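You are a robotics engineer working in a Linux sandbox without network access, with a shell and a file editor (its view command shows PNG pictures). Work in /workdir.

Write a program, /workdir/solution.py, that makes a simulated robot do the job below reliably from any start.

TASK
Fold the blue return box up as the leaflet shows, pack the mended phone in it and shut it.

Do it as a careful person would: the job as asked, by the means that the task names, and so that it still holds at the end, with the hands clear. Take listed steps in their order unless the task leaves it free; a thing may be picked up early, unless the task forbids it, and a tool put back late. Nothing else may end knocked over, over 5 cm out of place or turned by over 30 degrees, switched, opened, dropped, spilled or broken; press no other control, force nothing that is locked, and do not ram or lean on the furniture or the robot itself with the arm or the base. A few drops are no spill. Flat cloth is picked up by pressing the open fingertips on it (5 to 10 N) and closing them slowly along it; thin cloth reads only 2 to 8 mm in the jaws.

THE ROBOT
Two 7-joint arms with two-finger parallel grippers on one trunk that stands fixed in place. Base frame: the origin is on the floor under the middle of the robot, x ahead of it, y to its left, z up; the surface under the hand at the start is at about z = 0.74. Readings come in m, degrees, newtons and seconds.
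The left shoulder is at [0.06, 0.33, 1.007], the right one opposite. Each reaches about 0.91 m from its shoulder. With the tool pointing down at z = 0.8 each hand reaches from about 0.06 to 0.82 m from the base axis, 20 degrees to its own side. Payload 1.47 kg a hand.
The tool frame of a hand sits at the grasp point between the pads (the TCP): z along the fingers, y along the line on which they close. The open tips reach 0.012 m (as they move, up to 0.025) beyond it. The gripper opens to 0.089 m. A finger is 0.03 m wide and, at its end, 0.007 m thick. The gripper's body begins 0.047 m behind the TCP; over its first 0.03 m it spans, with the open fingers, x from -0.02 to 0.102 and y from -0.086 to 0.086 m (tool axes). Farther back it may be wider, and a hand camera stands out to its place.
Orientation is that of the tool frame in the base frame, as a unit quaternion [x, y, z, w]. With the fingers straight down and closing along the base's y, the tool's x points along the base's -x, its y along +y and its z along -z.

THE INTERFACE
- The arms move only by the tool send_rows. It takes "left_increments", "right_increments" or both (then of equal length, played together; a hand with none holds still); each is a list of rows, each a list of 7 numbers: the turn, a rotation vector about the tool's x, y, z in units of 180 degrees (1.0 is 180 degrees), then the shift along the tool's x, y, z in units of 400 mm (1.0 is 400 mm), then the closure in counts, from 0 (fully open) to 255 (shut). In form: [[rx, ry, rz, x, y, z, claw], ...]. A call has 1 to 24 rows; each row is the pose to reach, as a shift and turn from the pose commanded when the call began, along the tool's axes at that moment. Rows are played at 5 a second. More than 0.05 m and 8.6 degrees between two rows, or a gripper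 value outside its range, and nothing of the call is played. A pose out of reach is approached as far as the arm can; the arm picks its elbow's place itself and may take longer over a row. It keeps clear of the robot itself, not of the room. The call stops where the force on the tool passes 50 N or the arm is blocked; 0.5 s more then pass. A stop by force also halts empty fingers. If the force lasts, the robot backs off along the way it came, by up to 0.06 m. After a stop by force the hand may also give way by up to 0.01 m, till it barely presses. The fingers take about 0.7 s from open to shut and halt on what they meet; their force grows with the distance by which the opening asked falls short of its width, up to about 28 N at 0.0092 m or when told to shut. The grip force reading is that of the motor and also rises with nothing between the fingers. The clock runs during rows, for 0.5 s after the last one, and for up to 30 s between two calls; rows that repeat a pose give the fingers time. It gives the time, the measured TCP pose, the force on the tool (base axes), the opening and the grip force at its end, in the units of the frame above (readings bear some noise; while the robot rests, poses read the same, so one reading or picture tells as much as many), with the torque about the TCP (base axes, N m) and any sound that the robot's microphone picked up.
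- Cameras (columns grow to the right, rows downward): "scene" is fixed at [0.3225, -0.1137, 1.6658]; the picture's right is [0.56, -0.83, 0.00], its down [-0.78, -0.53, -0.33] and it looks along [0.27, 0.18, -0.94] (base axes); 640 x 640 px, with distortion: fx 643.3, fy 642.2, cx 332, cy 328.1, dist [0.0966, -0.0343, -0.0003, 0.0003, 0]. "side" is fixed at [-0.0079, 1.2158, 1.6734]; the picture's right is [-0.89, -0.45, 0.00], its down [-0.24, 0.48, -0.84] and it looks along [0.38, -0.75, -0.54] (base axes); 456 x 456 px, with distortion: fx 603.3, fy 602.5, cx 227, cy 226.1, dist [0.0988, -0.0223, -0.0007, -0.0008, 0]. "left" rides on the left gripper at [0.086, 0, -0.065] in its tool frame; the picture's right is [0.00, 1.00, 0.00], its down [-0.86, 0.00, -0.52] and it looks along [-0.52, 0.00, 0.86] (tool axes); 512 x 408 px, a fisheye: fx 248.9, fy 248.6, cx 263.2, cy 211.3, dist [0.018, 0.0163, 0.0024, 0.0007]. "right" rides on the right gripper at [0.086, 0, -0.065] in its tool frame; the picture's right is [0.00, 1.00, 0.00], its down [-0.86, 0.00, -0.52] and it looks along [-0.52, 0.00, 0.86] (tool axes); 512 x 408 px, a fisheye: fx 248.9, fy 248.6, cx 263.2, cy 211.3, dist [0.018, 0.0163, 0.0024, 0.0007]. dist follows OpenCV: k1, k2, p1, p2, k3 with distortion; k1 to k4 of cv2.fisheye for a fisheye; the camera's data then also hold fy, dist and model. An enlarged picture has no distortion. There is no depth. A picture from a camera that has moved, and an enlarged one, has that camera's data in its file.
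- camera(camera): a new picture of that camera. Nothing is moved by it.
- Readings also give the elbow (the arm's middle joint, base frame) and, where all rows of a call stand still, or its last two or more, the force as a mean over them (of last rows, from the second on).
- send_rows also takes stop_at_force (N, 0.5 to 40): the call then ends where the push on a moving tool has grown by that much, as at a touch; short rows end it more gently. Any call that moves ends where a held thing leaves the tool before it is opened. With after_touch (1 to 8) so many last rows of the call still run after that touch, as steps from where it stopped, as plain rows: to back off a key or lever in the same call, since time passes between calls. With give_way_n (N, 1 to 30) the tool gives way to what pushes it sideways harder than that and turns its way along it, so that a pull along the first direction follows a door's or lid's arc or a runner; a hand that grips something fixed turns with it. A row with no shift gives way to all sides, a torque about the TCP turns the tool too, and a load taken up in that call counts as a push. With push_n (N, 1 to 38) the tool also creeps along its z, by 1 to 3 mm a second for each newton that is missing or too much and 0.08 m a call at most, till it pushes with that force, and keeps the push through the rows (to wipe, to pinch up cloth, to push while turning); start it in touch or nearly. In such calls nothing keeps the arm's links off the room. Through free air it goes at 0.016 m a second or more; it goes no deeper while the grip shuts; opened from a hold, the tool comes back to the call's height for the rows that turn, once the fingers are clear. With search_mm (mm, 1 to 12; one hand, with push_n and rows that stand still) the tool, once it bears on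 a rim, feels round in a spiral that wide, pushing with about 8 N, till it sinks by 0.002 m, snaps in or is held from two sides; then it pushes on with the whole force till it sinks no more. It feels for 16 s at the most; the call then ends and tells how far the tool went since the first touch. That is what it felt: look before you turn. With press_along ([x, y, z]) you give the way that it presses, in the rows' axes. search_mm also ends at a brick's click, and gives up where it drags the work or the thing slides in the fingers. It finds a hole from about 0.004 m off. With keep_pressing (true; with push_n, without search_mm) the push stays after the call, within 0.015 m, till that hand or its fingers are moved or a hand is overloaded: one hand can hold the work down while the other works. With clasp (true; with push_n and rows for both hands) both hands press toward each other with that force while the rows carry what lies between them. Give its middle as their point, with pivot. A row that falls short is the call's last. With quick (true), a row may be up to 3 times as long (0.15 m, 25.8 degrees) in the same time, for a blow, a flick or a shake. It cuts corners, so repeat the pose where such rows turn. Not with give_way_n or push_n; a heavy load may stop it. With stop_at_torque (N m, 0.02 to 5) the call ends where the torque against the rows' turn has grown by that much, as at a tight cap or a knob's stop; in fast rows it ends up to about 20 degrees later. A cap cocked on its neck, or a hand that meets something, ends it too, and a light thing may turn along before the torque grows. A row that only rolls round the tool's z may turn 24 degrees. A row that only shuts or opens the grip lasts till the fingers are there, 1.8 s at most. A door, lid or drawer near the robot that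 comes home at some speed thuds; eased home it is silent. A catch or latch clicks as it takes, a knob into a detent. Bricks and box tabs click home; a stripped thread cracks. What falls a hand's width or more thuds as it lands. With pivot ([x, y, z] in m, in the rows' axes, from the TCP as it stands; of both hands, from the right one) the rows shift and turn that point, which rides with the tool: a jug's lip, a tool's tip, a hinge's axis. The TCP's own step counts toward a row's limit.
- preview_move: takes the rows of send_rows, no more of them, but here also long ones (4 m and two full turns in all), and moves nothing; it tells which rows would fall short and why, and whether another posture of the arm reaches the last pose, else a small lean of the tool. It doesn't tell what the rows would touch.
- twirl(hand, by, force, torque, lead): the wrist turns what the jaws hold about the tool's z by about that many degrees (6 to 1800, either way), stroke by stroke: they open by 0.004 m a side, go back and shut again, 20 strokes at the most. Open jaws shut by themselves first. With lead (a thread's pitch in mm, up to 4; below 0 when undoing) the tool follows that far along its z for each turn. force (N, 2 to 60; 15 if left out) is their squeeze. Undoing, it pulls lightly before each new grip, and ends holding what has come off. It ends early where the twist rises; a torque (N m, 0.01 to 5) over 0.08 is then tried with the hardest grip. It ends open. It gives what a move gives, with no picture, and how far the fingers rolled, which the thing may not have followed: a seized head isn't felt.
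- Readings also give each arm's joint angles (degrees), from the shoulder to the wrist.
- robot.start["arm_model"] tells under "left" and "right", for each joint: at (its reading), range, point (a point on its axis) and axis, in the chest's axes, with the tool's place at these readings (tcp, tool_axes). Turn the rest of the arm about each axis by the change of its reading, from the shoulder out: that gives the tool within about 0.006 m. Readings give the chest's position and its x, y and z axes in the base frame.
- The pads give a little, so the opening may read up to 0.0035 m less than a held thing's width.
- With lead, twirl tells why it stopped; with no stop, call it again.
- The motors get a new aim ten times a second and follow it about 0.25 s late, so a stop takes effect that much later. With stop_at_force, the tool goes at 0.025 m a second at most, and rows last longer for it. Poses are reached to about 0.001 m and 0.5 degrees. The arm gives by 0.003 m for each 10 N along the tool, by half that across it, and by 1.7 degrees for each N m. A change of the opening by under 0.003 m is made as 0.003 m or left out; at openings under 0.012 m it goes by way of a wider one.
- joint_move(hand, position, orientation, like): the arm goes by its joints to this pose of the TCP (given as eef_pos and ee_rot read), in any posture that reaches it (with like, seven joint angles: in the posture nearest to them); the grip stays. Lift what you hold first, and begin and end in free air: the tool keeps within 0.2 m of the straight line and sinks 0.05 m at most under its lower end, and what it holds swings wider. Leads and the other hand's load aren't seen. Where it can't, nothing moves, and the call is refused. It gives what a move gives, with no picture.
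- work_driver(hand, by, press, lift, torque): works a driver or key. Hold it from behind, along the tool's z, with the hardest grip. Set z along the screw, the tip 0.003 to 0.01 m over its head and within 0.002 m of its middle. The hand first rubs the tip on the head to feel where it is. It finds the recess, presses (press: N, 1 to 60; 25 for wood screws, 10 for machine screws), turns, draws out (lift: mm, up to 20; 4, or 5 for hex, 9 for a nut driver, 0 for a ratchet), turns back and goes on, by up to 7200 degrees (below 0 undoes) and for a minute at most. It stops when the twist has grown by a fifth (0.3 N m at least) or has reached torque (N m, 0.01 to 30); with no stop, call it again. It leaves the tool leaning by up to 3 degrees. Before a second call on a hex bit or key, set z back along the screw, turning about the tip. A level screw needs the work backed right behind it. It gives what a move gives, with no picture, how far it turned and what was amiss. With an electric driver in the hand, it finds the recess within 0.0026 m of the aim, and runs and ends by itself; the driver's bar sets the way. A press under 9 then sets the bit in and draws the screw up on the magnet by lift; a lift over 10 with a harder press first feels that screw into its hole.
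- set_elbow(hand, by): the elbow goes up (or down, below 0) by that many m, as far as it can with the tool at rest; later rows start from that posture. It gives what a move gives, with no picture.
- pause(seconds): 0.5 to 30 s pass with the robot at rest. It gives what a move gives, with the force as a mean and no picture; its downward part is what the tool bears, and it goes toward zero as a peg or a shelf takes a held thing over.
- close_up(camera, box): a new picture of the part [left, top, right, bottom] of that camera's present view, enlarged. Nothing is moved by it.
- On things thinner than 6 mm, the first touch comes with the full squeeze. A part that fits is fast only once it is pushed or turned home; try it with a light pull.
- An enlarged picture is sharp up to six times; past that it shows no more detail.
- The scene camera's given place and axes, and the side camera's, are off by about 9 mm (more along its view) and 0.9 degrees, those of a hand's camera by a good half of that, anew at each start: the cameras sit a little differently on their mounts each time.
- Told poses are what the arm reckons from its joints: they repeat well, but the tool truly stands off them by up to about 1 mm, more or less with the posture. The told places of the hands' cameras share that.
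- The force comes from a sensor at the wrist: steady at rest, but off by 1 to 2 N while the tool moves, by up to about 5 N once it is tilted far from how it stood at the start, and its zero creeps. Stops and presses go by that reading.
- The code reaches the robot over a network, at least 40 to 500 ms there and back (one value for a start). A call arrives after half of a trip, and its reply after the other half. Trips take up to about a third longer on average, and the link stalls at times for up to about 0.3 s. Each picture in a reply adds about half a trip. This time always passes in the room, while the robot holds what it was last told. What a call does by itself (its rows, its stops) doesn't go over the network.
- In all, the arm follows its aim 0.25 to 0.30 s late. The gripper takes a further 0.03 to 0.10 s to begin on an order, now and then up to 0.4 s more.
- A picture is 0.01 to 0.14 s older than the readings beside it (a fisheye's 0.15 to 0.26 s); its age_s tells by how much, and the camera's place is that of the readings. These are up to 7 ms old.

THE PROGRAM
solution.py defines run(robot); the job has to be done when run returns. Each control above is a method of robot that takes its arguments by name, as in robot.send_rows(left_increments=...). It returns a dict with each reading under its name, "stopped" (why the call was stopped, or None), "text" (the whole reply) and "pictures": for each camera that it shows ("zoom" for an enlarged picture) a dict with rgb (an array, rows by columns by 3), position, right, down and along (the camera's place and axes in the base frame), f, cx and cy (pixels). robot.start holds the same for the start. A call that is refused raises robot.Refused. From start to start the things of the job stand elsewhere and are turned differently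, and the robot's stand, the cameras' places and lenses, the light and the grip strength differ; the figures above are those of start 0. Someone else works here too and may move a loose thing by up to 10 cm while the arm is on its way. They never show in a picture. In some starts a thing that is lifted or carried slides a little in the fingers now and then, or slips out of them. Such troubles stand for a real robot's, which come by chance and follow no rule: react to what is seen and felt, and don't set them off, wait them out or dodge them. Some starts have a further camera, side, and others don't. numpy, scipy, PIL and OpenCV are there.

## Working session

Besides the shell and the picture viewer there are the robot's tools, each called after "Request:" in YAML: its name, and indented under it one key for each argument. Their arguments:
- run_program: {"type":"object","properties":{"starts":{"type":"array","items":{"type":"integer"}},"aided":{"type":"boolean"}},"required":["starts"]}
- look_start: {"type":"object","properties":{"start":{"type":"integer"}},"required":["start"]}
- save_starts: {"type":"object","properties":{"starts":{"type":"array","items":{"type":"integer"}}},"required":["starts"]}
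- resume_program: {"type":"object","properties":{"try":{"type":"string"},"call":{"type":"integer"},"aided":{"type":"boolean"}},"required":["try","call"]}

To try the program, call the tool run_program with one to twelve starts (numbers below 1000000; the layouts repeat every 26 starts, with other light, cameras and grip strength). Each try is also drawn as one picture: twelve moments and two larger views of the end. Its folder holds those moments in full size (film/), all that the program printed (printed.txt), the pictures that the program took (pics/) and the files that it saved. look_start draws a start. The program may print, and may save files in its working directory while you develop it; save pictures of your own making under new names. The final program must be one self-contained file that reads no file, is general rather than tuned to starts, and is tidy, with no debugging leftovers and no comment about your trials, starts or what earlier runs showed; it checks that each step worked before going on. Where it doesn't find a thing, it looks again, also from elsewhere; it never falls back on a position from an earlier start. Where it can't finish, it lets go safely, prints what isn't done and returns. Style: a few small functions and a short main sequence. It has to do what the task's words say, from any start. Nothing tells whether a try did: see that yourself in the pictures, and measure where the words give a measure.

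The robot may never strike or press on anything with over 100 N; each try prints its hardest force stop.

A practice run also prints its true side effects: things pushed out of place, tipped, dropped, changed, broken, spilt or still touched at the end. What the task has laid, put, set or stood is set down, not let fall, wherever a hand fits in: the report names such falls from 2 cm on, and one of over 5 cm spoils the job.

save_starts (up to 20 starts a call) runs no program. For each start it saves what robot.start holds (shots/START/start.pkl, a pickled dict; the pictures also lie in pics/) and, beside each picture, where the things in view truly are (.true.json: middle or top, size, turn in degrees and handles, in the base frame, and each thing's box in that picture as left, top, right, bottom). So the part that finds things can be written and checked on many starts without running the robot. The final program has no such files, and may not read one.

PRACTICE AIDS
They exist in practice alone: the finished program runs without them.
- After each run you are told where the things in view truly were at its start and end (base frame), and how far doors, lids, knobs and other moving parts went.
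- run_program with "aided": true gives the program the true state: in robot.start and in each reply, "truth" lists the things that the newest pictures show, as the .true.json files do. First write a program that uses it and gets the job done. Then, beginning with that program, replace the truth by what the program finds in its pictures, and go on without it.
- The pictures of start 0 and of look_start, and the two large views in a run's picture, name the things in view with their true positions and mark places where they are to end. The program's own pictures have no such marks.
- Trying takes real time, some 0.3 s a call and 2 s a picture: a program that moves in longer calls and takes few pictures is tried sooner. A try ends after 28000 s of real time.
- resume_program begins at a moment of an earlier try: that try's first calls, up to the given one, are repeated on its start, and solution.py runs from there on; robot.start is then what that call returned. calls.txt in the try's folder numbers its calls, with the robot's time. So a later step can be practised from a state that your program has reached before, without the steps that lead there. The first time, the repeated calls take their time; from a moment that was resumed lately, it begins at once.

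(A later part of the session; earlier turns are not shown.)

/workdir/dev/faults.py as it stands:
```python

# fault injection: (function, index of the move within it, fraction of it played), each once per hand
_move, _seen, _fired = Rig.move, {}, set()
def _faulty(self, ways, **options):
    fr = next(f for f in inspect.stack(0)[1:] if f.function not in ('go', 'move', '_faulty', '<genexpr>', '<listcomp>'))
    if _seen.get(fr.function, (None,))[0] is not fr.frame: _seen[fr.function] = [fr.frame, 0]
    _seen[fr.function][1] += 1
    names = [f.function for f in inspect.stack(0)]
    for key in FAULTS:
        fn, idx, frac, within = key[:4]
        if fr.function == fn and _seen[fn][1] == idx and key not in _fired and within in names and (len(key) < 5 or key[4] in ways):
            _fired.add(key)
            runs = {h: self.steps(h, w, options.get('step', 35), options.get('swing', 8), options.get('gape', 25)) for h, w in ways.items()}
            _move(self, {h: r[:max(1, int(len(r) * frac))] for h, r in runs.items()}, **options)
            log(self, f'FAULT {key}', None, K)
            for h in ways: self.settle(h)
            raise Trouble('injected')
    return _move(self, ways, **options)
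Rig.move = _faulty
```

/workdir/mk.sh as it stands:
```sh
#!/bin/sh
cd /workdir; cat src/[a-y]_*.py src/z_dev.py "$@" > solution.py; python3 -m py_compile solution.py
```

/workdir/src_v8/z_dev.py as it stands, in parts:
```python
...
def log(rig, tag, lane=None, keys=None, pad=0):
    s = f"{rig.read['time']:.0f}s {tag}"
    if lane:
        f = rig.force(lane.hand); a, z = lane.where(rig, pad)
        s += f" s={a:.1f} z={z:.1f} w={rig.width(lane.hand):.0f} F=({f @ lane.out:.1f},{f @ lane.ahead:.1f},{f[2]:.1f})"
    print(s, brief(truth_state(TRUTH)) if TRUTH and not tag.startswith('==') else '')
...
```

Request:
run_program:
  starts: [3024,223]
  aided: true

```text
start 3024: the program ran to its end; ended at 1110 s after 637 calls; force stops 0; side effects: none; picture: runs/124_start3024/film.png
truly, at the start (base frame, m): blue return box middle [0.581, 0.078, 0.741], turned 7.0 degrees; mended phone middle [0.489, -0.203, 0.748], turned -126.0 degrees; blue return box inside top [0.581, 0.082, 0.743], turned 7.0 degrees; blue return box left lid wing middle [0.459, 0.226, 0.741], turned to 0.0 degrees (shut 90.0, open 0.0); blue return box lid middle [0.563, 0.237, 0.741], turned to -0.0 degrees (shut 90.0, open 0.0); blue return box tuck flap middle [0.554, 0.311, 0.741], turned to -0.0 degrees (shut 90.0, open 0.0); blue return box left back ear middle [0.453, 0.143, 0.741], turned to 0.0 degrees (shut 90.0, open 0.0); blue return box back wall middle [0.572, 0.158, 0.741], turned to -0.0 degrees (shut 90.0, open 0.0); blue return box right lid wing middle [0.666, 0.251, 0.741], turned to 0.0 degrees (shut 90.0, open 0.0); blue return box left outer wall middle [0.46, 0.064, 0.741], turned to 0.0 degrees (shut 90.0, open 0.0); blue return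 box left front ear middle [0.472, -0.014, 0.741], turned to -0.0 degrees (shut 90.0, open 0.0); blue return box left wall top middle [0.433, 0.061, 0.741], turned to 0.0 degrees (shut 90.0, open 0.0); blue return box right back ear middle [0.691, 0.171, 0.741], turned to 0.0 degrees (shut 90.0, open 0.0); blue return box left inner wall middle [0.406, 0.057, 0.741], turned to 0.0 degrees (shut 90.0, open 0.0); blue return box front wall middle [0.591, -0.001, 0.741], turned to 0.0 degrees (shut 90.0, open 0.0); blue return box right outer wall middle [0.703, 0.093, 0.741], turned to 0.0 degrees (shut 90.0, open 0.0)
truly, at the end (base frame, m): blue return box middle [0.502, 0.011, 0.741], turned -1.0 degrees; mended phone middle [0.506, 0.014, 0.751], turned -91.0 degrees; blue return box inside top [0.502, 0.015, 0.743], turned -1.0 degrees; blue return box back wall middle [0.503, 0.067, 0.766], turned to 91.1 degrees (shut 90.0, open 0.0); blue return box front wall middle [0.502, -0.046, 0.765], turned to 89.4 degrees (shut 90.0, open 0.0); blue return box left back ear middle [0.408, 0.044, 0.764], turned to 89.5 degrees (shut 90.0, open 0.0); blue return box tuck flap middle [0.502, -0.043, 0.764], turned to 88.1 degrees (shut 90.0, open 0.0); blue return box left wall top middle [0.407, 0.012, 0.79], turned to 84.9 degrees (shut 90.0, open 0.0); blue return box lid middle [0.502, 0.011, 0.787], turned to 91.3 degrees (shut 90.0, open 0.0); blue return box left front ear middle [0.407, -0.02, 0.765], turned to 89.5 degrees (shut 90.0, open 0.0); blue return box left lid wing middle [0.415, 0.012, 0.77], turned to 88.6 degrees (shut 90.0, open 0.0); blue return box left inner wall middle [0.411, 0.012, 0.767], turned to 94.2 degrees (shut 90.0, open 0.0); blue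 return box left outer wall middle [0.404, 0.012, 0.766], turned to 89.4 degrees (shut 90.0, open 0.0); blue return box right back ear middle [0.598, 0.041, 0.764], turned to 89.5 degrees (shut 90.0, open 0.0); blue return box right wall top middle [0.598, 0.009, 0.789], turned to 91.1 degrees (shut 90.0, open 0.0); blue return box right front ear middle [0.597, -0.023, 0.765], turned to 89.5 degrees (shut 90.0, open 0.0)
truly, parts that move: blue return box left lid wing turns from 90 (shut) to 0 (open) degrees: 0 at the start, 0 to 147.3 on the way, 88.6 at the end; blue return box lid turns from 90 (shut) to 0 (open) degrees: -0 at the start, -65.1 to 91.3 on the way, 91.3 at the end; blue return box tuck flap turns from 90 (shut) to 0 (open) degrees: -0 at the start, -1 to 111.5 on the way, 88.1 at the end; blue return box left back ear turns from 90 (shut) to 0 (open) degrees: 0 at the start, -5 to 148.6 on the way, 89.5 at the end; blue return box back wall turns from 90 (shut) to 0 (open) degrees: -0 at the start, -0 to 136.9 on the way, 91.1 at the end; blue return box right lid wing turns from 90 (shut) to 0 (open) degrees: 0 at the start, 0 to 144.5 on the way, 88.6 at the end; blue return box left outer wall turns from 90 (shut) to 0 (open) degrees: 0 at the start, 0 to 90.6 on the way, 89.4 at the end; blue return box left front ear turns from 90 (shut) to 0 (open) degrees: -0 at the start, -59.4 to 143.9 on the way, 89.5 at the end
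The box is folded and shut, with the phone in it.

start 223: the program ran to its end; ended at 1139 s after 668 calls; force stops 0; side effects: none; picture: runs/124_start223/film.png
truly, at the start (base frame, m): blue return box middle [0.684, 0.02, 0.741], turned 62.0 degrees; mended phone middle [0.673, -0.272, 0.748], turned 119.0 degrees; blue return box inside top [0.68, 0.022, 0.743], turned 62.0 degrees; blue return box tuck flap middle [0.477, 0.13, 0.741], turned to -0.0 degrees (shut 90.0, open 0.0); blue return box lid middle [0.543, 0.095, 0.741], turned to -0.0 degrees (shut 90.0, open 0.0); blue return box left lid wing middle [0.492, 0.003, 0.741], turned to 0.0 degrees (shut 90.0, open 0.0); blue return box right lid wing middle [0.59, 0.187, 0.741], turned to 0.0 degrees (shut 90.0, open 0.0); blue return box back wall middle [0.612, 0.058, 0.741], turned to -0.0 degrees (shut 90.0, open 0.0); blue return box left inner wall middle [0.601, -0.136, 0.741], turned to 0.0 degrees (shut 90.0, open 0.0); blue return box left back ear middle [0.558, -0.048, 0.741], turned to 0.0 degrees (shut 90.0, open 0.0); blue return box right back ear middle [0.67, 0.162, 0.741], turned to 0.0 degrees (shut 90.0, open 0.0); blue return box left wall top middle [0.613, -0.113, 0.741], turned to 0.0 degrees (shut 90.0, open 0.0); blue return box left outer wall middle [0.626, -0.088, 0.741], turned to 0.0 degrees (shut 90.0, open 0.0); blue return box right outer wall middle [0.741, 0.128, 0.741], turned to -0.0 degrees (shut 90.0, open 0.0); blue return box left front ear middle [0.698, -0.123, 0.741], turned to -0.0 degrees (shut 90.0, open 0.0); blue return box right wall top middle [0.754, 0.152, 0.741], turned to 0.0 degrees (shut 90.0, open 0.0)
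truly, at the end (base frame, m): blue return box middle [0.567, 0.0, 0.741], turned 0.0 degrees; mended phone middle [0.567, 0.0, 0.751], turned 91.0 degrees; blue return box inside top [0.567, 0.004, 0.743], turned 0.0 degrees; blue return box left front ear middle [0.472, -0.033, 0.765], turned to 89.5 degrees (shut 90.0, open 0.0); blue return box left back ear middle [0.472, 0.031, 0.764], turned to 89.5 degrees (shut 90.0, open 0.0); blue return box left wall top middle [0.472, 0.0, 0.79], turned to 86.4 degrees (shut 90.0, open 0.0); blue return box back wall middle [0.567, 0.056, 0.766], turned to 91.3 degrees (shut 90.0, open 0.0); blue return box front wall middle [0.567, -0.056, 0.765], turned to 89.3 degrees (shut 90.0, open 0.0); blue return box tuck flap middle [0.568, -0.053, 0.764], turned to 88.3 degrees (shut 90.0, open 0.0); blue return box left lid wing middle [0.48, -0.001, 0.77], turned to 88.6 degrees (shut 90.0, open 0.0); blue return box left outer wall middle [0.468, 0.0, 0.766], turned to 89.4 degrees (shut 90.0, open 0.0); blue return box left inner wall middle [0.476, 0.0, 0.766], turned to 92.7 degrees (shut 90.0, open 0.0); blue return box lid middle [0.567, 0.001, 0.787], turned to 91.1 degrees (shut 90.0, open 0.0); blue return box right back ear middle [0.662, 0.033, 0.764], turned to 89.5 degrees (shut 90.0, open 0.0); blue return box right front ear middle [0.662, -0.031, 0.765], turned to 89.5 degrees (shut 90.0, open 0.0); blue return box right wall top middle [0.662, 0.001, 0.79], turned to 85.9 degrees (shut 90.0, open 0.0)
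truly, parts that move: blue return box tuck flap turns from 90 (shut) to 0 (open) degrees: -0 at the start, -0.5 to 113.7 on the way, 88.3 at the end; blue return box lid turns from 90 (shut) to 0 (open) degrees: -0 at the start, -63.8 to 91.2 on the way, 91.1 at the end; blue return box left lid wing turns from 90 (shut) to 0 (open) degrees: 0 at the start, 0 to 143.7 on the way, 88.6 at the end; blue return box right lid wing turns from 90 (shut) to 0 (open) degrees: 0 at the start, 0 to 150.4 on the way, 89.4 at the end; blue return box back wall turns from 90 (shut) to 0 (open) degrees: -0 at the start, -0 to 136.2 on the way, 91.3 at the end; blue return box left inner wall turns from 90 (shut) to 0 (open) degrees: 0 at the start, 0 to 109.9 on the way, 92.7 at the end; blue return box left back ear turns from 90 (shut) to 0 (open) degrees: 0 at the start, -3.6 to 147 on the way, 89.5 at the end; blue return box right back ear turns from 90 (shut) to 0 (open) degrees: 0 at the start, -3.6 to 142.5 on the way, 89.5 at the end
The box is folded and shut, with the phone in it.
```

```bash
cd /workdir && cat > dev/fl.sh <<'EOF'
#!/bin/sh
for f in /workdir/runs/$1_*/log.txt; do echo "## $f"; awk '/FAULT/{print; p=1; next} /LOOK/&&p{print; p=0} /TROUBLE/&&!/injected/{print} /STOP/&&!/held thing/{print} /== .*\([2-9]\)/{print}' $f | sed 's/[lr][fb]e=\(8[0-9]\|9[01]\|-[0-9]*\) //g; s/[lr]\(ow\|wt\|iw\)=\(8[4-9]\|9[0-6]\) //g' | cut -c1-150; done
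EOF
chmod +x dev/fl.sh; dev/fl.sh 124
```

```text
## /workdir/runs/124_start223/log.txt
224s FAULT ('crease', 2, 0.4, 'raise_front') [565,13,2] fw=101 bw=13
232s LOOK28 0.69 [563,43,-0] tilt=7 fw=49 bw=14 | err (1.3,-0.2,-0.1) 
288s == raising the front wall (2) 
320s FAULT ('crease', 2, 0.5, 'raise_back') [561,47,0] fw=89 bw=104 rfe=-28
328s LOOK33 0.53 [567,-39,5] fw=88 bw=50 l=-6 | err (0.9,-0.4,0.2) l=-6/1
384s == raising the back wall (2) 
395s FAULT ('swivel', 1, 0.5, 'turn_by_front') [566,8,47] fw=90 bw=72 l=-21 rfe=-28
404s LOOK36 0.62 [568,8,47] fw=89 bw=71 l=-18 | err (2.1,0.0,-0.0) 
429s == turning the box (2) 
509s FAULT ('stand_wall', 3, 1, 'fold_side', 'right') [569,68,90] fw=88 bw=90 l=-20 lwt=79 liw=20 rfe=-28
522s LOOK41 0.54 [565,75,90] fw=85 bw=81 l=-20 lbe=94 low=53 lwt=38 liw=68 | err (0.4,-2.5,0.1) lfe=91/84 lbe=94/85 lwt=38/56 liw=68/20
582s == locking a side wall (2) 
674s FAULT ('roll_wall', 2, 1, 'fold_side', 'left') [567,81,91] fw=88 bw=89 l=-20 rwt=99 riw=30
686s LOOK47 0.62 [568,81,91] fw=89 bw=88 l=-18 lwt=53 liw=70 row=54 rwt=37 riw=31 | err (2.2,1.4,0.0) lwt=53/87 liw=70/92 rwt=37/56 riw=31/12
737s == locking a side wall (2) 
758s FAULT ('fold_wing', 3, 0.6, 'fold_wing', 'left') [574,76,90] fw=89 bw=90 l=-20 rlw=73
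770s LOOK50 0.64 [572,79,91] fw=87 bw=89 l=-16 lwt=54 liw=70 rlw=39 | err (0.6,-0.1,0.3) lwt=54/87 liw=70/92
816s == folding a wing of the lid (2) 
885s FAULT ('bend_flap', 1, 0.6, 'bend_flap') [576,81,92] fw=90 bw=88 l=-43 tf=58 llw=85 rlw=90
901s LOOK53 0.61 [580,80,92] fw=90 bw=91 l=-25 tf=26 lwt=55 liw=70 llw=94 rlw=89 | err (2.5,-1.5,-0.2) lwt=55/86 liw=70/93 llw=94/85
953s == bending the flap (2) 
1059s FAULT ('tuck_flap', 3, 0.5, 'shut_box') [567,1,0] fw=90 bw=91 l=32 tf=91 llw=85 rlw=89
1068s LOOK64 0.57 [569,0,0] fw=91 bw=89 l=9 tf=63 lwt=54 liw=70 llw=90 rlw=90 | err (2.7,-1.7,0.1) lwt=54/86 liw=70/93
1138s == shutting the box (2) 
## /workdir/runs/124_start3024/log.txt
189s FAULT ('crease', 2, 0.4, 'raise_front') [502,12,1] fw=105 bw=14
197s LOOK24 0.76 [499,48,0] fw=52 bw=13 | err (-0.2,0.4,0.0) 
250s == raising the front wall (2) 
284s FAULT ('crease', 2, 0.5, 'raise_back') [499,50,0] fw=88 bw=104 rfe=-32
293s LOOK29 0.63 [502,-33,4] fw=87 bw=50 l=-5 | err (0.1,0.8,0.1) l=-5/1
351s == raising the back wall (2) 
363s FAULT ('swivel', 1, 0.5, 'turn_by_front') [503,15,47] fw=89 bw=75 l=-21 rfe=-32
373s LOOK32 0.72 [503,15,47] fw=89 bw=75 l=-20 | err (0.6,0.4,-0.4) 
398s == turning the box (2) 
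484s FAULT ('stand_wall', 3, 1, 'fold_side', 'right') [505,66,90] fw=88 bw=90 l=-21 lwt=98 liw=14 rfe=-32
497s LOOK37 0.53 [503,72,91] fw=90 bw=79 l=-22 low=52 lwt=46 liw=58 | err (3.5,0.5,1.0) lwt=46/56 liw=58/12
562s == locking a side wall (2) 
651s FAULT ('roll_wall', 2, 1, 'fold_side', 'left') [505,76,92] fw=88 bw=90 l=-21 rwt=99 riw=30
662s LOOK43 0.65 [507,77,92] fw=90 bw=89 l=-20 rfe=92 row=53 rwt=36 riw=34 | err (3.2,1.2,0.0) liw=88/94 rfe=92/86 rwt=36/57 riw=34/12
713s == locking a side wall (2) 
733s FAULT ('fold_wing', 3, 0.6, 'fold_wing', 'left') [515,76,90] fw=89 bw=90 l=-21 rlw=60
745s LOOK46 0.67 [510,80,92] fw=91 bw=88 l=-18 rfe=92 rwt=52 riw=67 rlw=32 | err (2.4,1.0,0.0) liw=88/94 rwt=52/91 riw=67/88
790s == folding a wing of the lid (2) 
858s FAULT ('bend_flap', 1, 0.6, 'bend_flap') [515,82,92] fw=90 bw=89 l=-45 tf=60 llw=88 rlw=86
876s LOOK49 0.71 [517,83,92] fw=91 bw=90 l=-26 tf=30 llw=90 rfe=92 rwt=52 riw=66 rlw=86 | err (3.4,1.4,0.3) liw=88/94 rwt=52/91 riw=66/88
928s == bending the flap (2) 
1030s FAULT ('tuck_flap', 3, 0.5, 'shut_box') [502,9,0] fw=90 bw=91 l=34 tf=91 llw=88 rlw=86
1038s LOOK60 0.72 [503,9,-1] fw=91 bw=91 l=6 tf=61 llw=88 rfe=92 rwt=52 riw=66 rlw=87 | err (1.1,0.5,-0.5) liw=88/94 rwt=52/91 riw=66/88
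1109s == shutting the box (2) 
```

```bash
cd /workdir && grep "LOOK4[1-8]\|== lock" runs/124_start223/log.txt | cut -c1-190
```

```text
522s LOOK41 0.54 [565,75,90] fw=85 bw=81 l=-20 lfe=91 lbe=94 low=53 lwt=38 liw=68 rfe=-29 | err (0.4,-2.5,0.1) lfe=91/84 lbe=94/85 lwt=38/56 liw=68/20
541s LOOK42 0.59 [568,80,90] fw=86 bw=90 l=-20 lfe=91 lbe=94 low=48 lwt=41 liw=36 rfe=-28 | err (0.9,1.3,0.1) lfe=91/84 lbe=94/86 lwt=41/56 liw=36/20
582s LOOK43 0.64 [569,80,91] fw=87 bw=90 l=-19 lfe=90 lbe=90 low=86 lwt=54 liw=70 rfe=-30 | err (1.7,-0.0,-0.4) lwt=54/86 liw=70/93
582s == locking a side wall (2) 
596s LOOK44 0.61 [569,81,91] fw=88 bw=89 l=-19 lfe=90 lbe=90 low=89 lwt=53 liw=70 rfe=-29 | err (1.8,-0.5,-0.1) lwt=53/87 liw=70/94
631s LOOK45 0.62 [568,82,91] fw=89 bw=89 l=-19 lfe=90 lbe=90 low=90 lwt=55 liw=70 rfe=79 rbe=81 | err (1.1,0.6,-0.4) lwt=55/87 liw=70/94 rfe=79/85
653s LOOK46 0.69 [569,80,90] fw=88 bw=89 l=-19 lfe=90 lbe=90 low=90 lwt=55 liw=70 rfe=79 rbe=81 row=11 rwt=12 riw=16 | err (0.8,0.0,-0.5) lwt=55/87 liw=70/94 rfe=79/85 rwt=12/21 riw=16/7
686s LOOK47 0.62 [568,81,91] fw=89 bw=88 l=-18 lfe=90 lbe=90 low=85 lwt=53 liw=70 rfe=88 rbe=89 row=54 rwt=37 riw=31 | err (2.2,1.4,0.0) lwt=53/87 liw=70/92 rwt=37/56 riw=31/12
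698s LOOK48 0.59 [568,80,91] fw=88 bw=89 l=-19 lfe=90 lbe=90 low=90 lwt=53 liw=70 rfe=88 rbe=89 row=50 rwt=36 riw=34 | err (1.6,-1.2,0.2) lwt=53/87 liw=70/94 rwt=36/56 riw=34/12
737s == locking a side wall (2) 
```

```bash
cd /workdir && cp -r src src_v9 && cat > dev/x1.py <<'EOF'
FAULTS = [('slip_under', 3, 0.7, 'raise_front'), ('crease', 3, 1, 'raise_front'), ('raise_back', 2, 0.6, 'raise_back'), ('crease', 2, 0.85, 'raise_back'),
          ('fold_ear', 2, 0.55, 'fold_side', 'right'), ('stand_wall', 2, 0.6, 'fold_side', 'right'), ('stand_wall', 2, 1, 'fold_side', 'left'),
          ('swivel', 1, 0.6, 'turn_by_side'), ('lift_lid', 3, 0.6, 'shut_box'), ('tuck_flap', 3, 0.85, 'shut_box')]
EOF
./mk.sh dev/faults.py dev/x1.py
```

```text
(no output)
```

Request:
run_program:
  starts: [224,225]
  aided: true

```text
start 224: the program ran to its end; ended at 833 s after 520 calls; force stops 0; side effects: none; picture: runs/125_start224/film.png
truly, at the start (base frame, m): blue return box middle [0.511, -0.057, 0.741], turned -39.0 degrees; mended phone middle [0.599, -0.307, 0.748], turned -75.0 degrees; blue return box inside top [0.514, -0.053, 0.743], turned -39.0 degrees; blue return box left back ear middle [0.467, 0.08, 0.741], turned to 0.0 degrees (shut 90.0, open 0.0); blue return box left outer wall middle [0.416, 0.02, 0.741], turned to -0.0 degrees (shut 90.0, open 0.0); blue return box left wall top middle [0.394, 0.037, 0.741], turned to 0.0 degrees (shut 90.0, open 0.0); blue return box left inner wall middle [0.373, 0.053, 0.741], turned to 0.0 degrees (shut 90.0, open 0.0); blue return box left lid wing middle [0.53, 0.134, 0.741], turned to 0.0 degrees (shut 90.0, open 0.0); blue return box back wall middle [0.562, 0.006, 0.741], turned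 to -0.0 degrees (shut 90.0, open 0.0); blue return box left front ear middle [0.369, -0.044, 0.741], turned to -0.0 degrees (shut 90.0, open 0.0); blue return box lid middle [0.611, 0.068, 0.741], turned to -0.0 degrees (shut 90.0, open 0.0); blue return box right front ear middle [0.555, -0.193, 0.741], turned to -0.0 degrees (shut 90.0, open 0.0); blue return box front wall middle [0.461, -0.119, 0.741], turned to 0.0 degrees (shut 90.0, open 0.0); blue return box tuck flap middle [0.658, 0.127, 0.741], turned to -0.0 degrees (shut 90.0, open 0.0); blue return box right inner wall middle [0.65, -0.167, 0.741], turned to 0.0 degrees (shut 90.0, open 0.0); blue return box right wall top middle [0.629, -0.15, 0.741], turned to 0.0 degrees (shut 90.0, open 0.0)
truly, at the end (base frame, m): blue return box middle [0.522, 0.116, 0.741], turned 78.0 degrees; mended phone middle [0.599, -0.307, 0.748], turned -75.0 degrees; blue return box inside top [0.518, 0.116, 0.743], turned 78.0 degrees; blue return box tuck flap middle [0.391, 0.144, 0.9], turned to -0.4 degrees (shut 90.0, open 0.0); blue return box right lid wing middle [0.451, 0.237, 0.837], turned to 1.1 degrees (shut 90.0, open 0.0); blue return box lid middle [0.43, 0.135, 0.835], turned to -20.4 degrees (shut 90.0, open 0.0); blue return box right inner wall middle [0.545, 0.22, 0.797], turned to 66.7 degrees (shut 90.0, open 0.0); blue return box right back ear middle [0.507, 0.22, 0.768], turned to 80.9 degrees (shut 90.0, open 0.0); blue return box right wall top middle [0.549, 0.241, 0.783], turned to 34.7 degrees (shut 90.0, open 0.0); blue return box back wall middle [0.463, 0.128, 0.765], turned to 78.9 degrees (shut 90.0, open 0.0); blue return box right outer wall middle [0.546, 0.226, 0.761], turned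 to 52.1 degrees (shut 90.0, open 0.0); blue return box left lid wing middle [0.407, 0.034, 0.837], turned to 0.3 degrees (shut 90.0, open 0.0); blue return box right front ear middle [0.573, 0.203, 0.764], turned to 87.6 degrees (shut 90.0, open 0.0); blue return box left inner wall middle [0.487, -0.048, 0.773], turned to 8.0 degrees (shut 90.0, open 0.0); blue return box front wall middle [0.577, 0.104, 0.765], turned to 91.1 degrees (shut 90.0, open 0.0); blue return box left back ear middle [0.466, 0.028, 0.768], turned to 84.7 degrees (shut 90.0, open 0.0)
truly, parts that move: blue return box left back ear turns from 90 (shut) to 0 (open) degrees: 0 at the start, -8.2 to 146.2 on the way, 84.7 at the end; blue return box left outer wall turns from 90 (shut) to 0 (open) degrees: -0 at the start, -0 to 34.3 on the way, 13.7 at the end; blue return box left wall top turns from 90 (shut) to 0 (open) degrees: 0 at the start, -0.1 to 48.6 on the way, 21.9 at the end; blue return box left inner wall turns from 90 (shut) to 0 (open) degrees: 0 at the start, -0.1 to 20.2 on the way, 8 at the end; blue return box left lid wing turns from 90 (shut) to 0 (open) degrees: 0 at the start, 0 to 0.4 on the way, 0.3 at the end; blue return box back wall turns from 90 (shut) to 0 (open) degrees: -0 at the start, -0.1 to 138.4 on the way, 78.9 at the end; blue return box left front ear turns from 90 (shut) to 0 (open) degrees: -0 at the start, -51 to 142.4 on the way, 82.6 at the end; blue return box lid turns from 90 (shut) to 0 (open) degrees: -0 at the start, -44.1 to 10 on the way, -20.4 at the end
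Not done: locking a side wall (injected) and all that comes after it

start 225: the program ran to its end; ended at 578 s after 409 calls; force stops 0; side effects: none; picture: runs/125_start225/film.png
truly, at the start (base frame, m): blue return box middle [0.548, 0.087, 0.741], turned -11.0 degrees; mended phone middle [0.434, -0.169, 0.748], turned -131.0 degrees; blue return box inside top [0.549, 0.091, 0.743], turned -11.0 degrees; blue return box left lid wing middle [0.475, 0.265, 0.741], turned to 0.0 degrees (shut 90.0, open 0.0); blue return box tuck flap middle [0.591, 0.318, 0.741], turned to -0.0 degrees (shut 90.0, open 0.0); blue return box lid middle [0.577, 0.244, 0.741], turned to -0.0 degrees (shut 90.0, open 0.0); blue return box left back ear middle [0.445, 0.187, 0.741], turned to 0.0 degrees (shut 90.0, open 0.0); blue return box back wall middle [0.563, 0.166, 0.741], turned to -0.0 degrees (shut 90.0, open 0.0); blue return box left front ear middle [0.416, 0.031, 0.741], turned to -0.0 degrees (shut 90.0, open 0.0); blue return box front wall middle [0.533, 0.008, 0.741], turned to 0.0 degrees (shut 90.0, open 0.0); blue return box right lid wing middle [0.68, 0.226, 0.741], turned to 0.0 degrees (shut 90.0, open 0.0); blue return box left outer wall middle [0.428, 0.11, 0.741], turned to 0.0 degrees (shut 90.0, open 0.0); blue return box left wall top middle [0.401, 0.115, 0.741], turned to 0.0 degrees (shut 90.0, open 0.0); blue return box right back ear middle [0.68, 0.143, 0.741], turned to 0.0 degrees (shut 90.0, open 0.0); blue return box right front ear middle [0.651, -0.013, 0.741], turned to -0.0 degrees (shut 90.0, open 0.0); blue return box left inner wall middle [0.374, 0.12, 0.741], turned to 0.0 degrees (shut 90.0, open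 0.0)
truly, at the end (base frame, m): blue return box middle [0.521, 0.106, 0.742], turned 78.0 degrees; mended phone middle [0.522, -0.295, 0.748], turned -90.0 degrees; blue return box inside top [0.517, 0.106, 0.743], turned 78.0 degrees; blue return box tuck flap middle [0.385, 0.134, 0.897], turned to -0.2 degrees (shut 90.0, open 0.0); blue return box right lid wing middle [0.446, 0.227, 0.836], turned to 1.4 degrees (shut 90.0, open 0.0); blue return box lid middle [0.426, 0.125, 0.834], turned to -20.7 degrees (shut 90.0, open 0.0); blue return box right back ear middle [0.485, 0.235, 0.764], turned to 0.3 degrees (shut 90.0, open 0.0); blue return box back wall middle [0.461, 0.118, 0.765], turned to 77.2 degrees (shut 90.0, open 0.0); blue return box left lid wing middle [0.404, 0.023, 0.836], turned to 0.3 degrees (shut 90.0, open 0.0); blue return box right outer wall middle [0.546, 0.226, 0.742], turned to 0.0 degrees (shut 90.0, open 0.0); blue return box right wall top middle [0.552, 0.252, 0.742], turned to 0.0 degrees (shut 90.0, open 0.0); blue return box right inner wall middle [0.557, 0.279, 0.742], turned to 0.0 degrees (shut 90.0, open 0.0); blue return box right front ear middle [0.615, 0.206, 0.761], turned to -22.6 degrees (shut 90.0, open 0.0); blue return box left inner wall middle [0.487, -0.061, 0.761], turned to 24.3 degrees (shut 90.0, open 0.0); blue return box front wall middle [0.583, 0.093, 0.765], turned to 74.9 degrees (shut 90.0, open 0.0); blue return box left back ear middle [0.465, 0.018, 0.769], turned to 85.6 degrees (shut 90.0, open 0.0)
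truly, parts that move: blue return box left lid wing turns from 90 (shut) to 0 (open) degrees: 0 at the start, 0 to 0.4 on the way, 0.3 at the end; blue return box tuck flap turns from 90 (shut) to 0 (open) degrees: -0 at the start, -0.4 to 2 on the way, -0.2 at the end; blue return box lid turns from 90 (shut) to 0 (open) degrees: -0 at the start, -45.8 to 9.7 on the way, -20.7 at the end; blue return box left back ear turns from 90 (shut) to 0 (open) degrees: 0 at the start, -4.2 to 148.2 on the way, 85.6 at the end; blue return box back wall turns from 90 (shut) to 0 (open) degrees: -0 at the start, -0.1 to 136.6 on the way, 77.2 at the end; blue return box left front ear turns from 90 (shut) to 0 (open) degrees: -0 at the start, -50.4 to 43.4 on the way, 15.5 at the end; blue return box front wall turns from 90 (shut) to 0 (open) degrees: 0 at the start, -0.3 to 152.1 on the way, 74.9 at the end; blue return box right lid wing turns from 90 (shut) to 0 (open) degrees: 0 at the start, 0 to 2.6 on the way, 1.4 at the end
Not done: locking a side wall (the box was lost from sight) and all that comes after it
```

```bash
cd /workdir && dev/fl.sh 125
```

```text
## /workdir/runs/125_start224/log.txt
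151s FAULT ('slip_under', 3, 0.7, 'raise_front') [472,1,-3] tilt=10 bw=10
158s LOOK22 0.75 [471,2,-3] bw=13 | err (0.9,-1.0,-0.0) 
208s FAULT ('crease', 3, 1, 'raise_front') [467,8,-3] fw=144 bw=13 rfe=-21
216s LOOK25 0.66 [468,22,-4] tilt=14 fw=79 bw=15 | err (1.1,-1.1,-0.3) rfe=-1/-7
269s == raising the front wall (3) 
289s FAULT ('raise_back', 2, 0.6, 'raise_back') [467,24,-5] fw=86 bw=44 l=10 rfe=-27
297s LOOK29 0.67 [466,21,-5] fw=85 bw=15 | err (1.1,-0.6,0.3) 
328s FAULT ('crease', 2, 0.85, 'raise_back') [465,22,-5] fw=84 bw=121 l=-12 rfe=-27
335s LOOK32 0.74 [464,-57,-0] fw=83 bw=55 l=4 | err (1.1,-0.9,-0.1) 
386s == raising the back wall (3) 
429s FAULT ('fold_ear', 2, 0.55, 'fold_side', 'right') [505,63,89] fw=90 bw=90 l=-21 lfe=40 rfe=-27
442s LOOK37 0.56 [499,68,83] fw=89 bw=79 l=-21 lfe=12 | err (2.1,0.2,0.5) 
518s FAULT ('stand_wall', 2, 0.6, 'fold_side', 'right') [502,71,84] fw=87 bw=90 l=-21 low=34 lwt=41 liw=15 rfe=-27
531s LOOK41 0.39 [520,112,76] fw=85 bw=81 l=-23 | err (0.6,0.9,-0.3) bw=81/75 lfe=90/82 low=95/14 lwt=90/22 liw=90/8
531s == locking a side wall (2) 
605s FAULT ('stand_wall', 2, 1, 'fold_side', 'left') [522,110,76] fw=88 bw=76 l=-20 low=14 lwt=22 liw=8 rwt=32 riw=12
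616s LOOK45 0.46 [525,112,76] fw=89 bw=76 l=-20 row=33 rwt=17 riw=24 | err (3.1,-0.2,0.3) lfe=90/83 low=96/14 lwt=90/22 liw=90/8 row=33/40 riw=24/8
## /workdir/runs/125_start225/log.txt
159s FAULT ('slip_under', 3, 0.7, 'raise_front') [502,11,-3] tilt=10 bw=10
166s LOOK23 0.73 [502,14,-2] bw=12 | err (1.2,0.7,-0.5) 
218s FAULT ('crease', 3, 1, 'raise_front') [498,22,-3] fw=142 bw=14 rfe=-16
226s LOOK26 0.70 [499,32,-4] tilt=15 fw=79 bw=16 | err (1.6,0.3,-0.1) 
278s == raising the front wall (3) 
298s FAULT ('raise_back', 2, 0.6, 'raise_back') [497,35,-4] fw=88 bw=44 l=10 rfe=-26
306s LOOK30 0.75 [498,34,-4] tilt=13 fw=87 bw=15 | err (1.0,0.4,-0.2) 
337s FAULT ('crease', 2, 0.85, 'raise_back') [497,34,-4] fw=86 bw=121 l=-13 rfe=-26
344s LOOK33 0.68 [495,-44,-1] fw=86 bw=57 | err (1.3,0.0,0.2) 
396s == raising the back wall (3) 
445s FAULT ('fold_ear', 2, 0.55, 'fold_side', 'right') [501,67,90] fw=90 bw=90 l=-22 lfe=43 rfe=-26
458s LOOK38 0.56 [497,76,84] fw=91 bw=78 l=-22 | err (1.6,0.1,0.0) lfe=87/16
516s FAULT ('stand_wall', 2, 0.6, 'fold_side', 'right') [500,78,85] fw=90 bw=92 l=-21 lfe=22 low=12 lwt=40 liw=50 rfe=-25
542s TROUBLE the box was lost from sight [521,106,78] fw=75 bw=77 l=-21 lfe=16 lwt=19 liw=24 rfe=-23
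559s TROUBLE the box was lost from sight [521,106,78] fw=75 bw=77 l=-21 lfe=16 lwt=19 liw=24 rfe=-23
578s TROUBLE the box was lost from sight [521,106,78] fw=75 bw=77 l=-21 lfe=16 lwt=19 liw=24 rfe=-23
```

```bash
cd /workdir && cp final_v3.py solution.py && wc -l src/*.py final_v3.py && cat src/y_main.py
```

```text
   252 src/a_rig.py
   106 src/b_blank.py
   270 src/b_eyes.py
   110 src/c_place.py
   150 src/d_fold.py
   142 src/e_sides.py
   138 src/f_pack.py
    60 src/y_main.py
    69 src/z_dev.py
  1196 final_v3.py
  2493 total


def plan(rig, eyes):
    """The steps of the job in order: what each is for, how to tell that it is done, and how to do it."""
    lay = eyes.lay[0]
    near, far = np.clip(500, lay - 83, lay - 53), np.clip(500, lay - 83, lay + 10)
    endways, lengthways = Box(far, 65, 90), Box(far, 0, 0)

    def folded(name, angle):
        return lambda: eyes.box().angles[name] > angle

    def locked(hand, clicks):
        tries = itertools.count()      # a click between two moves goes unheard, so a wall that stands after two tries passes too
        return lambda: (next(tries) > 1 or rig.clicks >= clicks) and eyes.box().angles[part(hand, 'outer wall')] > 75

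    yield 'moving the phone out of the way', lambda: is_clear(eyes.phone()), clear_phone, near
    yield 'sliding the blank into place', lambda: is_square(eyes.box(), near), square_up, near
    yield 'raising the front wall', folded('front wall', 80), raise_front
    yield 'raising the back wall', folded('back wall', 68), raise_back
    yield 'turning the box', lambda: is_at(eyes.box(), endways), turn_by_front, endways
    for hand in ('right', 'left'):
        clicks = rig.clicks + 2
        yield 'locking a side wall', locked(hand, clicks), fold_side, hand, clicks
    for hand in ('left', 'right'):
        yield 'folding a wing of the lid', folded(part(hand, 'lid wing'), 72), fold_wing, hand
    yield 'bending the flap', folded('tuck flap', 35), bend_flap
    yield 'turning the box back', lambda: is_at(eyes.box(), lengthways), turn_by_side, lengthways
    yield 'packing the phone', lambda: is_packed(eyes.phone(), eyes.box()), pack_phone
    yield 'shutting the box', folded('lid', 86), shut_box


def see_to(rig, eyes, what, done, act, *arguments):
    """Do a step till it is seen to be done, with the hands drawn back after each try."""
    reason = 'it did not hold'
    for tries in range(5):
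        try:
            if done():
                log(rig, f'== {what} ({tries})', None, K)
                return
            if tries < 4:
                act(rig, eyes, *arguments)
        except (Trouble, rig.robot.Refused) as trouble:
            log(rig, f'TROUBLE {trouble}', None, K)
            reason = trouble
            eyes.doubt()
        withdraw(rig)
    raise Trouble(f'{what} ({reason}) and all that comes after it')


def run(robot):
    rig = Rig(robot)
    eyes = Eyes(rig)
    try:
        eyes.calibrate()
        for step in plan(rig, eyes):
            see_to(rig, eyes, *step)
        print('The box is folded and shut, with the phone in it.')
    except (Trouble, robot.Refused) as trouble:
        withdraw(rig)
        print('Not done:', trouble)
```

```bash
cd /workdir && cat src/e_sides.py
```

```text
def fold_ear(rig, lane, end):
    """Sweep an ear in by its far end, well past square, and tell whether it went all the way.

    end is +1 for the front wall's ear and -1 for the back wall's."""
    def pose(s, inward, z=17):
        return lane.pose(s, z, 50, v=end * (56.4 - inward))

    back = -66 if end > 0 else -48
    way_in = (134, -28), (139, -10), (136, 7), (127, 21), (114, 31), (101, 37), (85, 39), (76, 37), (70, 36)
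    way_out = (76, 37, 15), (85, 38, 13), (101, 36, 11), (113, 32, 10), (130, 30, 12), (160, 30, 65)
    rig.go(lane.hand, pose(165, back, 65), pose(150, back, 25), pose(134, back), step=25)
    rig.go(lane.hand, *[pose(*p) for p in way_in], step=10)
    log(rig, 'ear', lane, K)
    home = lane.where(rig)[0] < 76
    if home:
        rig.note(rig.robot.pause(seconds=5))
    rig.go(lane.hand, *[pose(*p) for p in way_out], step=12)
    log(rig, 'off', lane, K)
    return home


def inner_tip(lane, *stages):
    """Poses for the inner pad's tip at these (s, z, lean, opening)."""
    return [lane.pose(*stage, -1) for stage in stages]


def stand_wall(rig, lane):
    """Stand the outer wall up, bend its top over by pressing close to the fold, and get astride of it."""
    hand = lane.hand
    rig.go(hand, lane.pose(225, 100, 35), lane.pose(225, 30, 35), lane.pose(210, 18, 35), step=25)
    rig.go(hand, *[lane.pose(s, z, 35) for s, z in ((187, 9), (178, 22), (156, 39), (130, 55), (113, 61), (98, 62))], step=12)
    log(rig, 'rising', lane, K, -1)
    along = rig.aim[hand][1][:, 2]
    rig.go(hand, *[rig.aim[hand]] * 10, push_n=20, along=along, keep_pressing=True)
    log(rig, 'peak', lane, K, -1)
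    s, z = lane.where(rig)
    rig.go(hand, *inner_tip(lane, (s, z, 20, 0), *[(s - 2, z - 2, 5, 0)] * 5), swing=4, push_n=20, along=along)
    log(rig, 'corner', lane, K, -1)
    rig.bear(hand)
    rig.go(hand, *inner_tip(lane, (84, 49, 0, 0), (82, 50, -8, 8), (80, 51, -8, 32), (78, 50, -4, 54), (77, 49, 12, 54)), step=4, gape=5)
    log(rig, 'open', lane, K, -1)
    rig.bear(hand)


def catch_wall(rig, lane):
    """Get astride of a side wall that is already curled, and stand it up."""
    rig.go(lane.hand, *inner_tip(lane, (175, 120, 50, 46), (150, 76, 52, 46)), step=25)
    for stage in ((125, 62, 52, 46), (112, 57, 45, 46), (98, 58, 34, 44), (86, 55, 22, 42)):
        rig.go(lane.hand, *inner_tip(lane, stage), step=8)
        log(rig, 'catch', lane, K, -1)


def roll_wall(rig, lane):
    """With the outer finger behind the outer wall, roll the inner wall down over the ears."""
    hand = lane.hand
    rig.go(hand, *inner_tip(lane, (74, 46, 10, 32)), step=5, gape=6)
    log(rig, 'astride', lane, K, -1)
    rig.go(hand, *inner_tip(lane, (64, 38, 3, 42), (59, 29, 0, 46), (60, 22, 0, 44)), step=5)
    log(rig, 'half', lane, K, -1)
    rig.go(hand, *inner_tip(lane, (65, 14, 0, 39), (69, 9, 0, 35)), step=5)
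    log(rig, 'rolled', lane, K, -1)
    rig.go(hand, *inner_tip(lane, (77, 8, 0, 28), (83, 8, 0, 21), (89, 10, 0, 12)), step=4, gape=4)
    log(rig, 'closing', lane, K)


def seat_wall(rig, lane, clicks):
    """Pinch the double wall home and press on its top till the count of clicks tells that its tabs sit in the floor."""
    hand = lane.hand
    rig.go(hand, *[lane.pose(95, 11)] * 3, step=3)
    log(rig, 'closed', lane, K)
    rig.go(hand, lane.pose(95, 11, 0, 36), gape=6)
    rig.go(hand, lane.pose(95, 70, 0, 36), step=20)
    log(rig, 'free', lane, K)
    for s in (92, 89, 95):
        rig.go(hand, lane.pose(s, 66), *[lane.pose(s, 42)] * 3, step=5)
        log(rig, 'pressed', lane, K)
        rig.go(hand, lane.pose(95, 66))
        if rig.clicks >= clicks:
            return


def clamp_back(rig, lane):
    """Pinch the end of the back wall, which stands it upright, and press the box on the table."""
    hand = lane.hand
    rig.go(hand, *rig.swing(hand, lane.pose(200, 120, v=-58)[0], lane.skew - 90 * SIDE[hand], 50))
    rig.go(hand, lane.crosswise(170, 70, 58, 50, -58), lane.crosswise(82, 18, 58, 50, -58), step=20)
    log(rig, 'astride', lane, K)
    rig.go(hand, lane.crosswise(82, 18, 58, 0, -56.4), gape=8)
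    rig.go(hand, *[lane.crosswise(82, 15, 58, 0, -56.4)] * 3, step=3)
    log(rig, 'clamped', lane, K)


def hold_side(rig, lane):
    """Pinch a finished side wall and press it on the table."""
    rig.go(lane.hand, *rig.swing(lane.hand, lane.pose(95, 85)[0], lane.skew, 36))
    rig.go(lane.hand, lane.pose(95, 24, 0, 36), step=20)
    rig.go(lane.hand, lane.pose(95, 24), *[lane.pose(95, 20)] * 3, gape=10)
    log(rig, 'holds', lane, K)


def part(hand, name):
    """The name of the panel that lies on this hand's side while the lid is toward the robot."""
    return f'{OTHER[hand]} {name}'


def fold_side(rig, eyes, hand, clicks):
    """Fold the two ears on this hand's side in and lock the side wall over them, while the other hand holds the box."""
    box, ears = eyes.box(), {1: part(hand, 'front ear'), -1: part(hand, 'back ear')}
    outer, top, inner = (part(hand, name) for name in ('outer wall', 'wall top', 'inner wall'))
    park(rig, 22 if hand == 'right' else 6, box.centre[0])
    (clamp_back if hand == 'right' else hold_side)(rig, Lane(box, OTHER[hand]))
    eyes.expect({'back wall': 90})
    if box.angles[outer] > 30:
        eyes.expect({outer: 51, top: 50, inner: 62})      # a wall that is not locked may spring open now
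    rig.go(hand, *rig.swing(hand, Lane(box, hand).pose(190, 130)[0], Lane(box, hand).skew, 0))
    box = eyes.box()
    if box.angles[outer] < 30:
        for end, ear in ears.items():
            if box.angles[ear] < 65:
                eyes.expect({ear: 83})
                if not any(fold_ear(rig, Lane(box, hand), end) for _ in range(3)):
                    raise Trouble('an ear sticks')
        box = eyes.box()
        if min(box.angles[ear] for ear in ears.values()) < 65:
            raise Trouble('an ear does not stay in')
        if box.height((200 * SIDE[hand], 0)) < 22:
            path = (2, 10, 9), (6.5, 20, 13), (14, 30, 22), (25, 40, 32), (37, 50, 35), (49, 60, 35), (62, 70, 32)
            raise_edge(rig, Lane(box, hand), 201.5, 5, path)
            eyes.expect({outer: 10, top: 9, inner: 20})
            box = eyes.box()
        if box.height((200 * SIDE[hand], 0)) < 22:
            raise Trouble('the side wall slipped off the finger')
    lane = Lane(box, hand, -12)
    eyes.expect({outer: 90, top: 90, inner: 90}, {ear: 90 for ear in ears.values()})
    if box.angles[outer] < 83:
        (catch_wall if box.angles[outer] > 30 else stand_wall)(rig, lane)
        roll_wall(rig, lane)
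    else:
        rig.go(hand, lane.pose(95, 75, 0, 36), lane.pose(95, 11, 0, 36), step=15)
    seat_wall(rig, lane, clicks)
```

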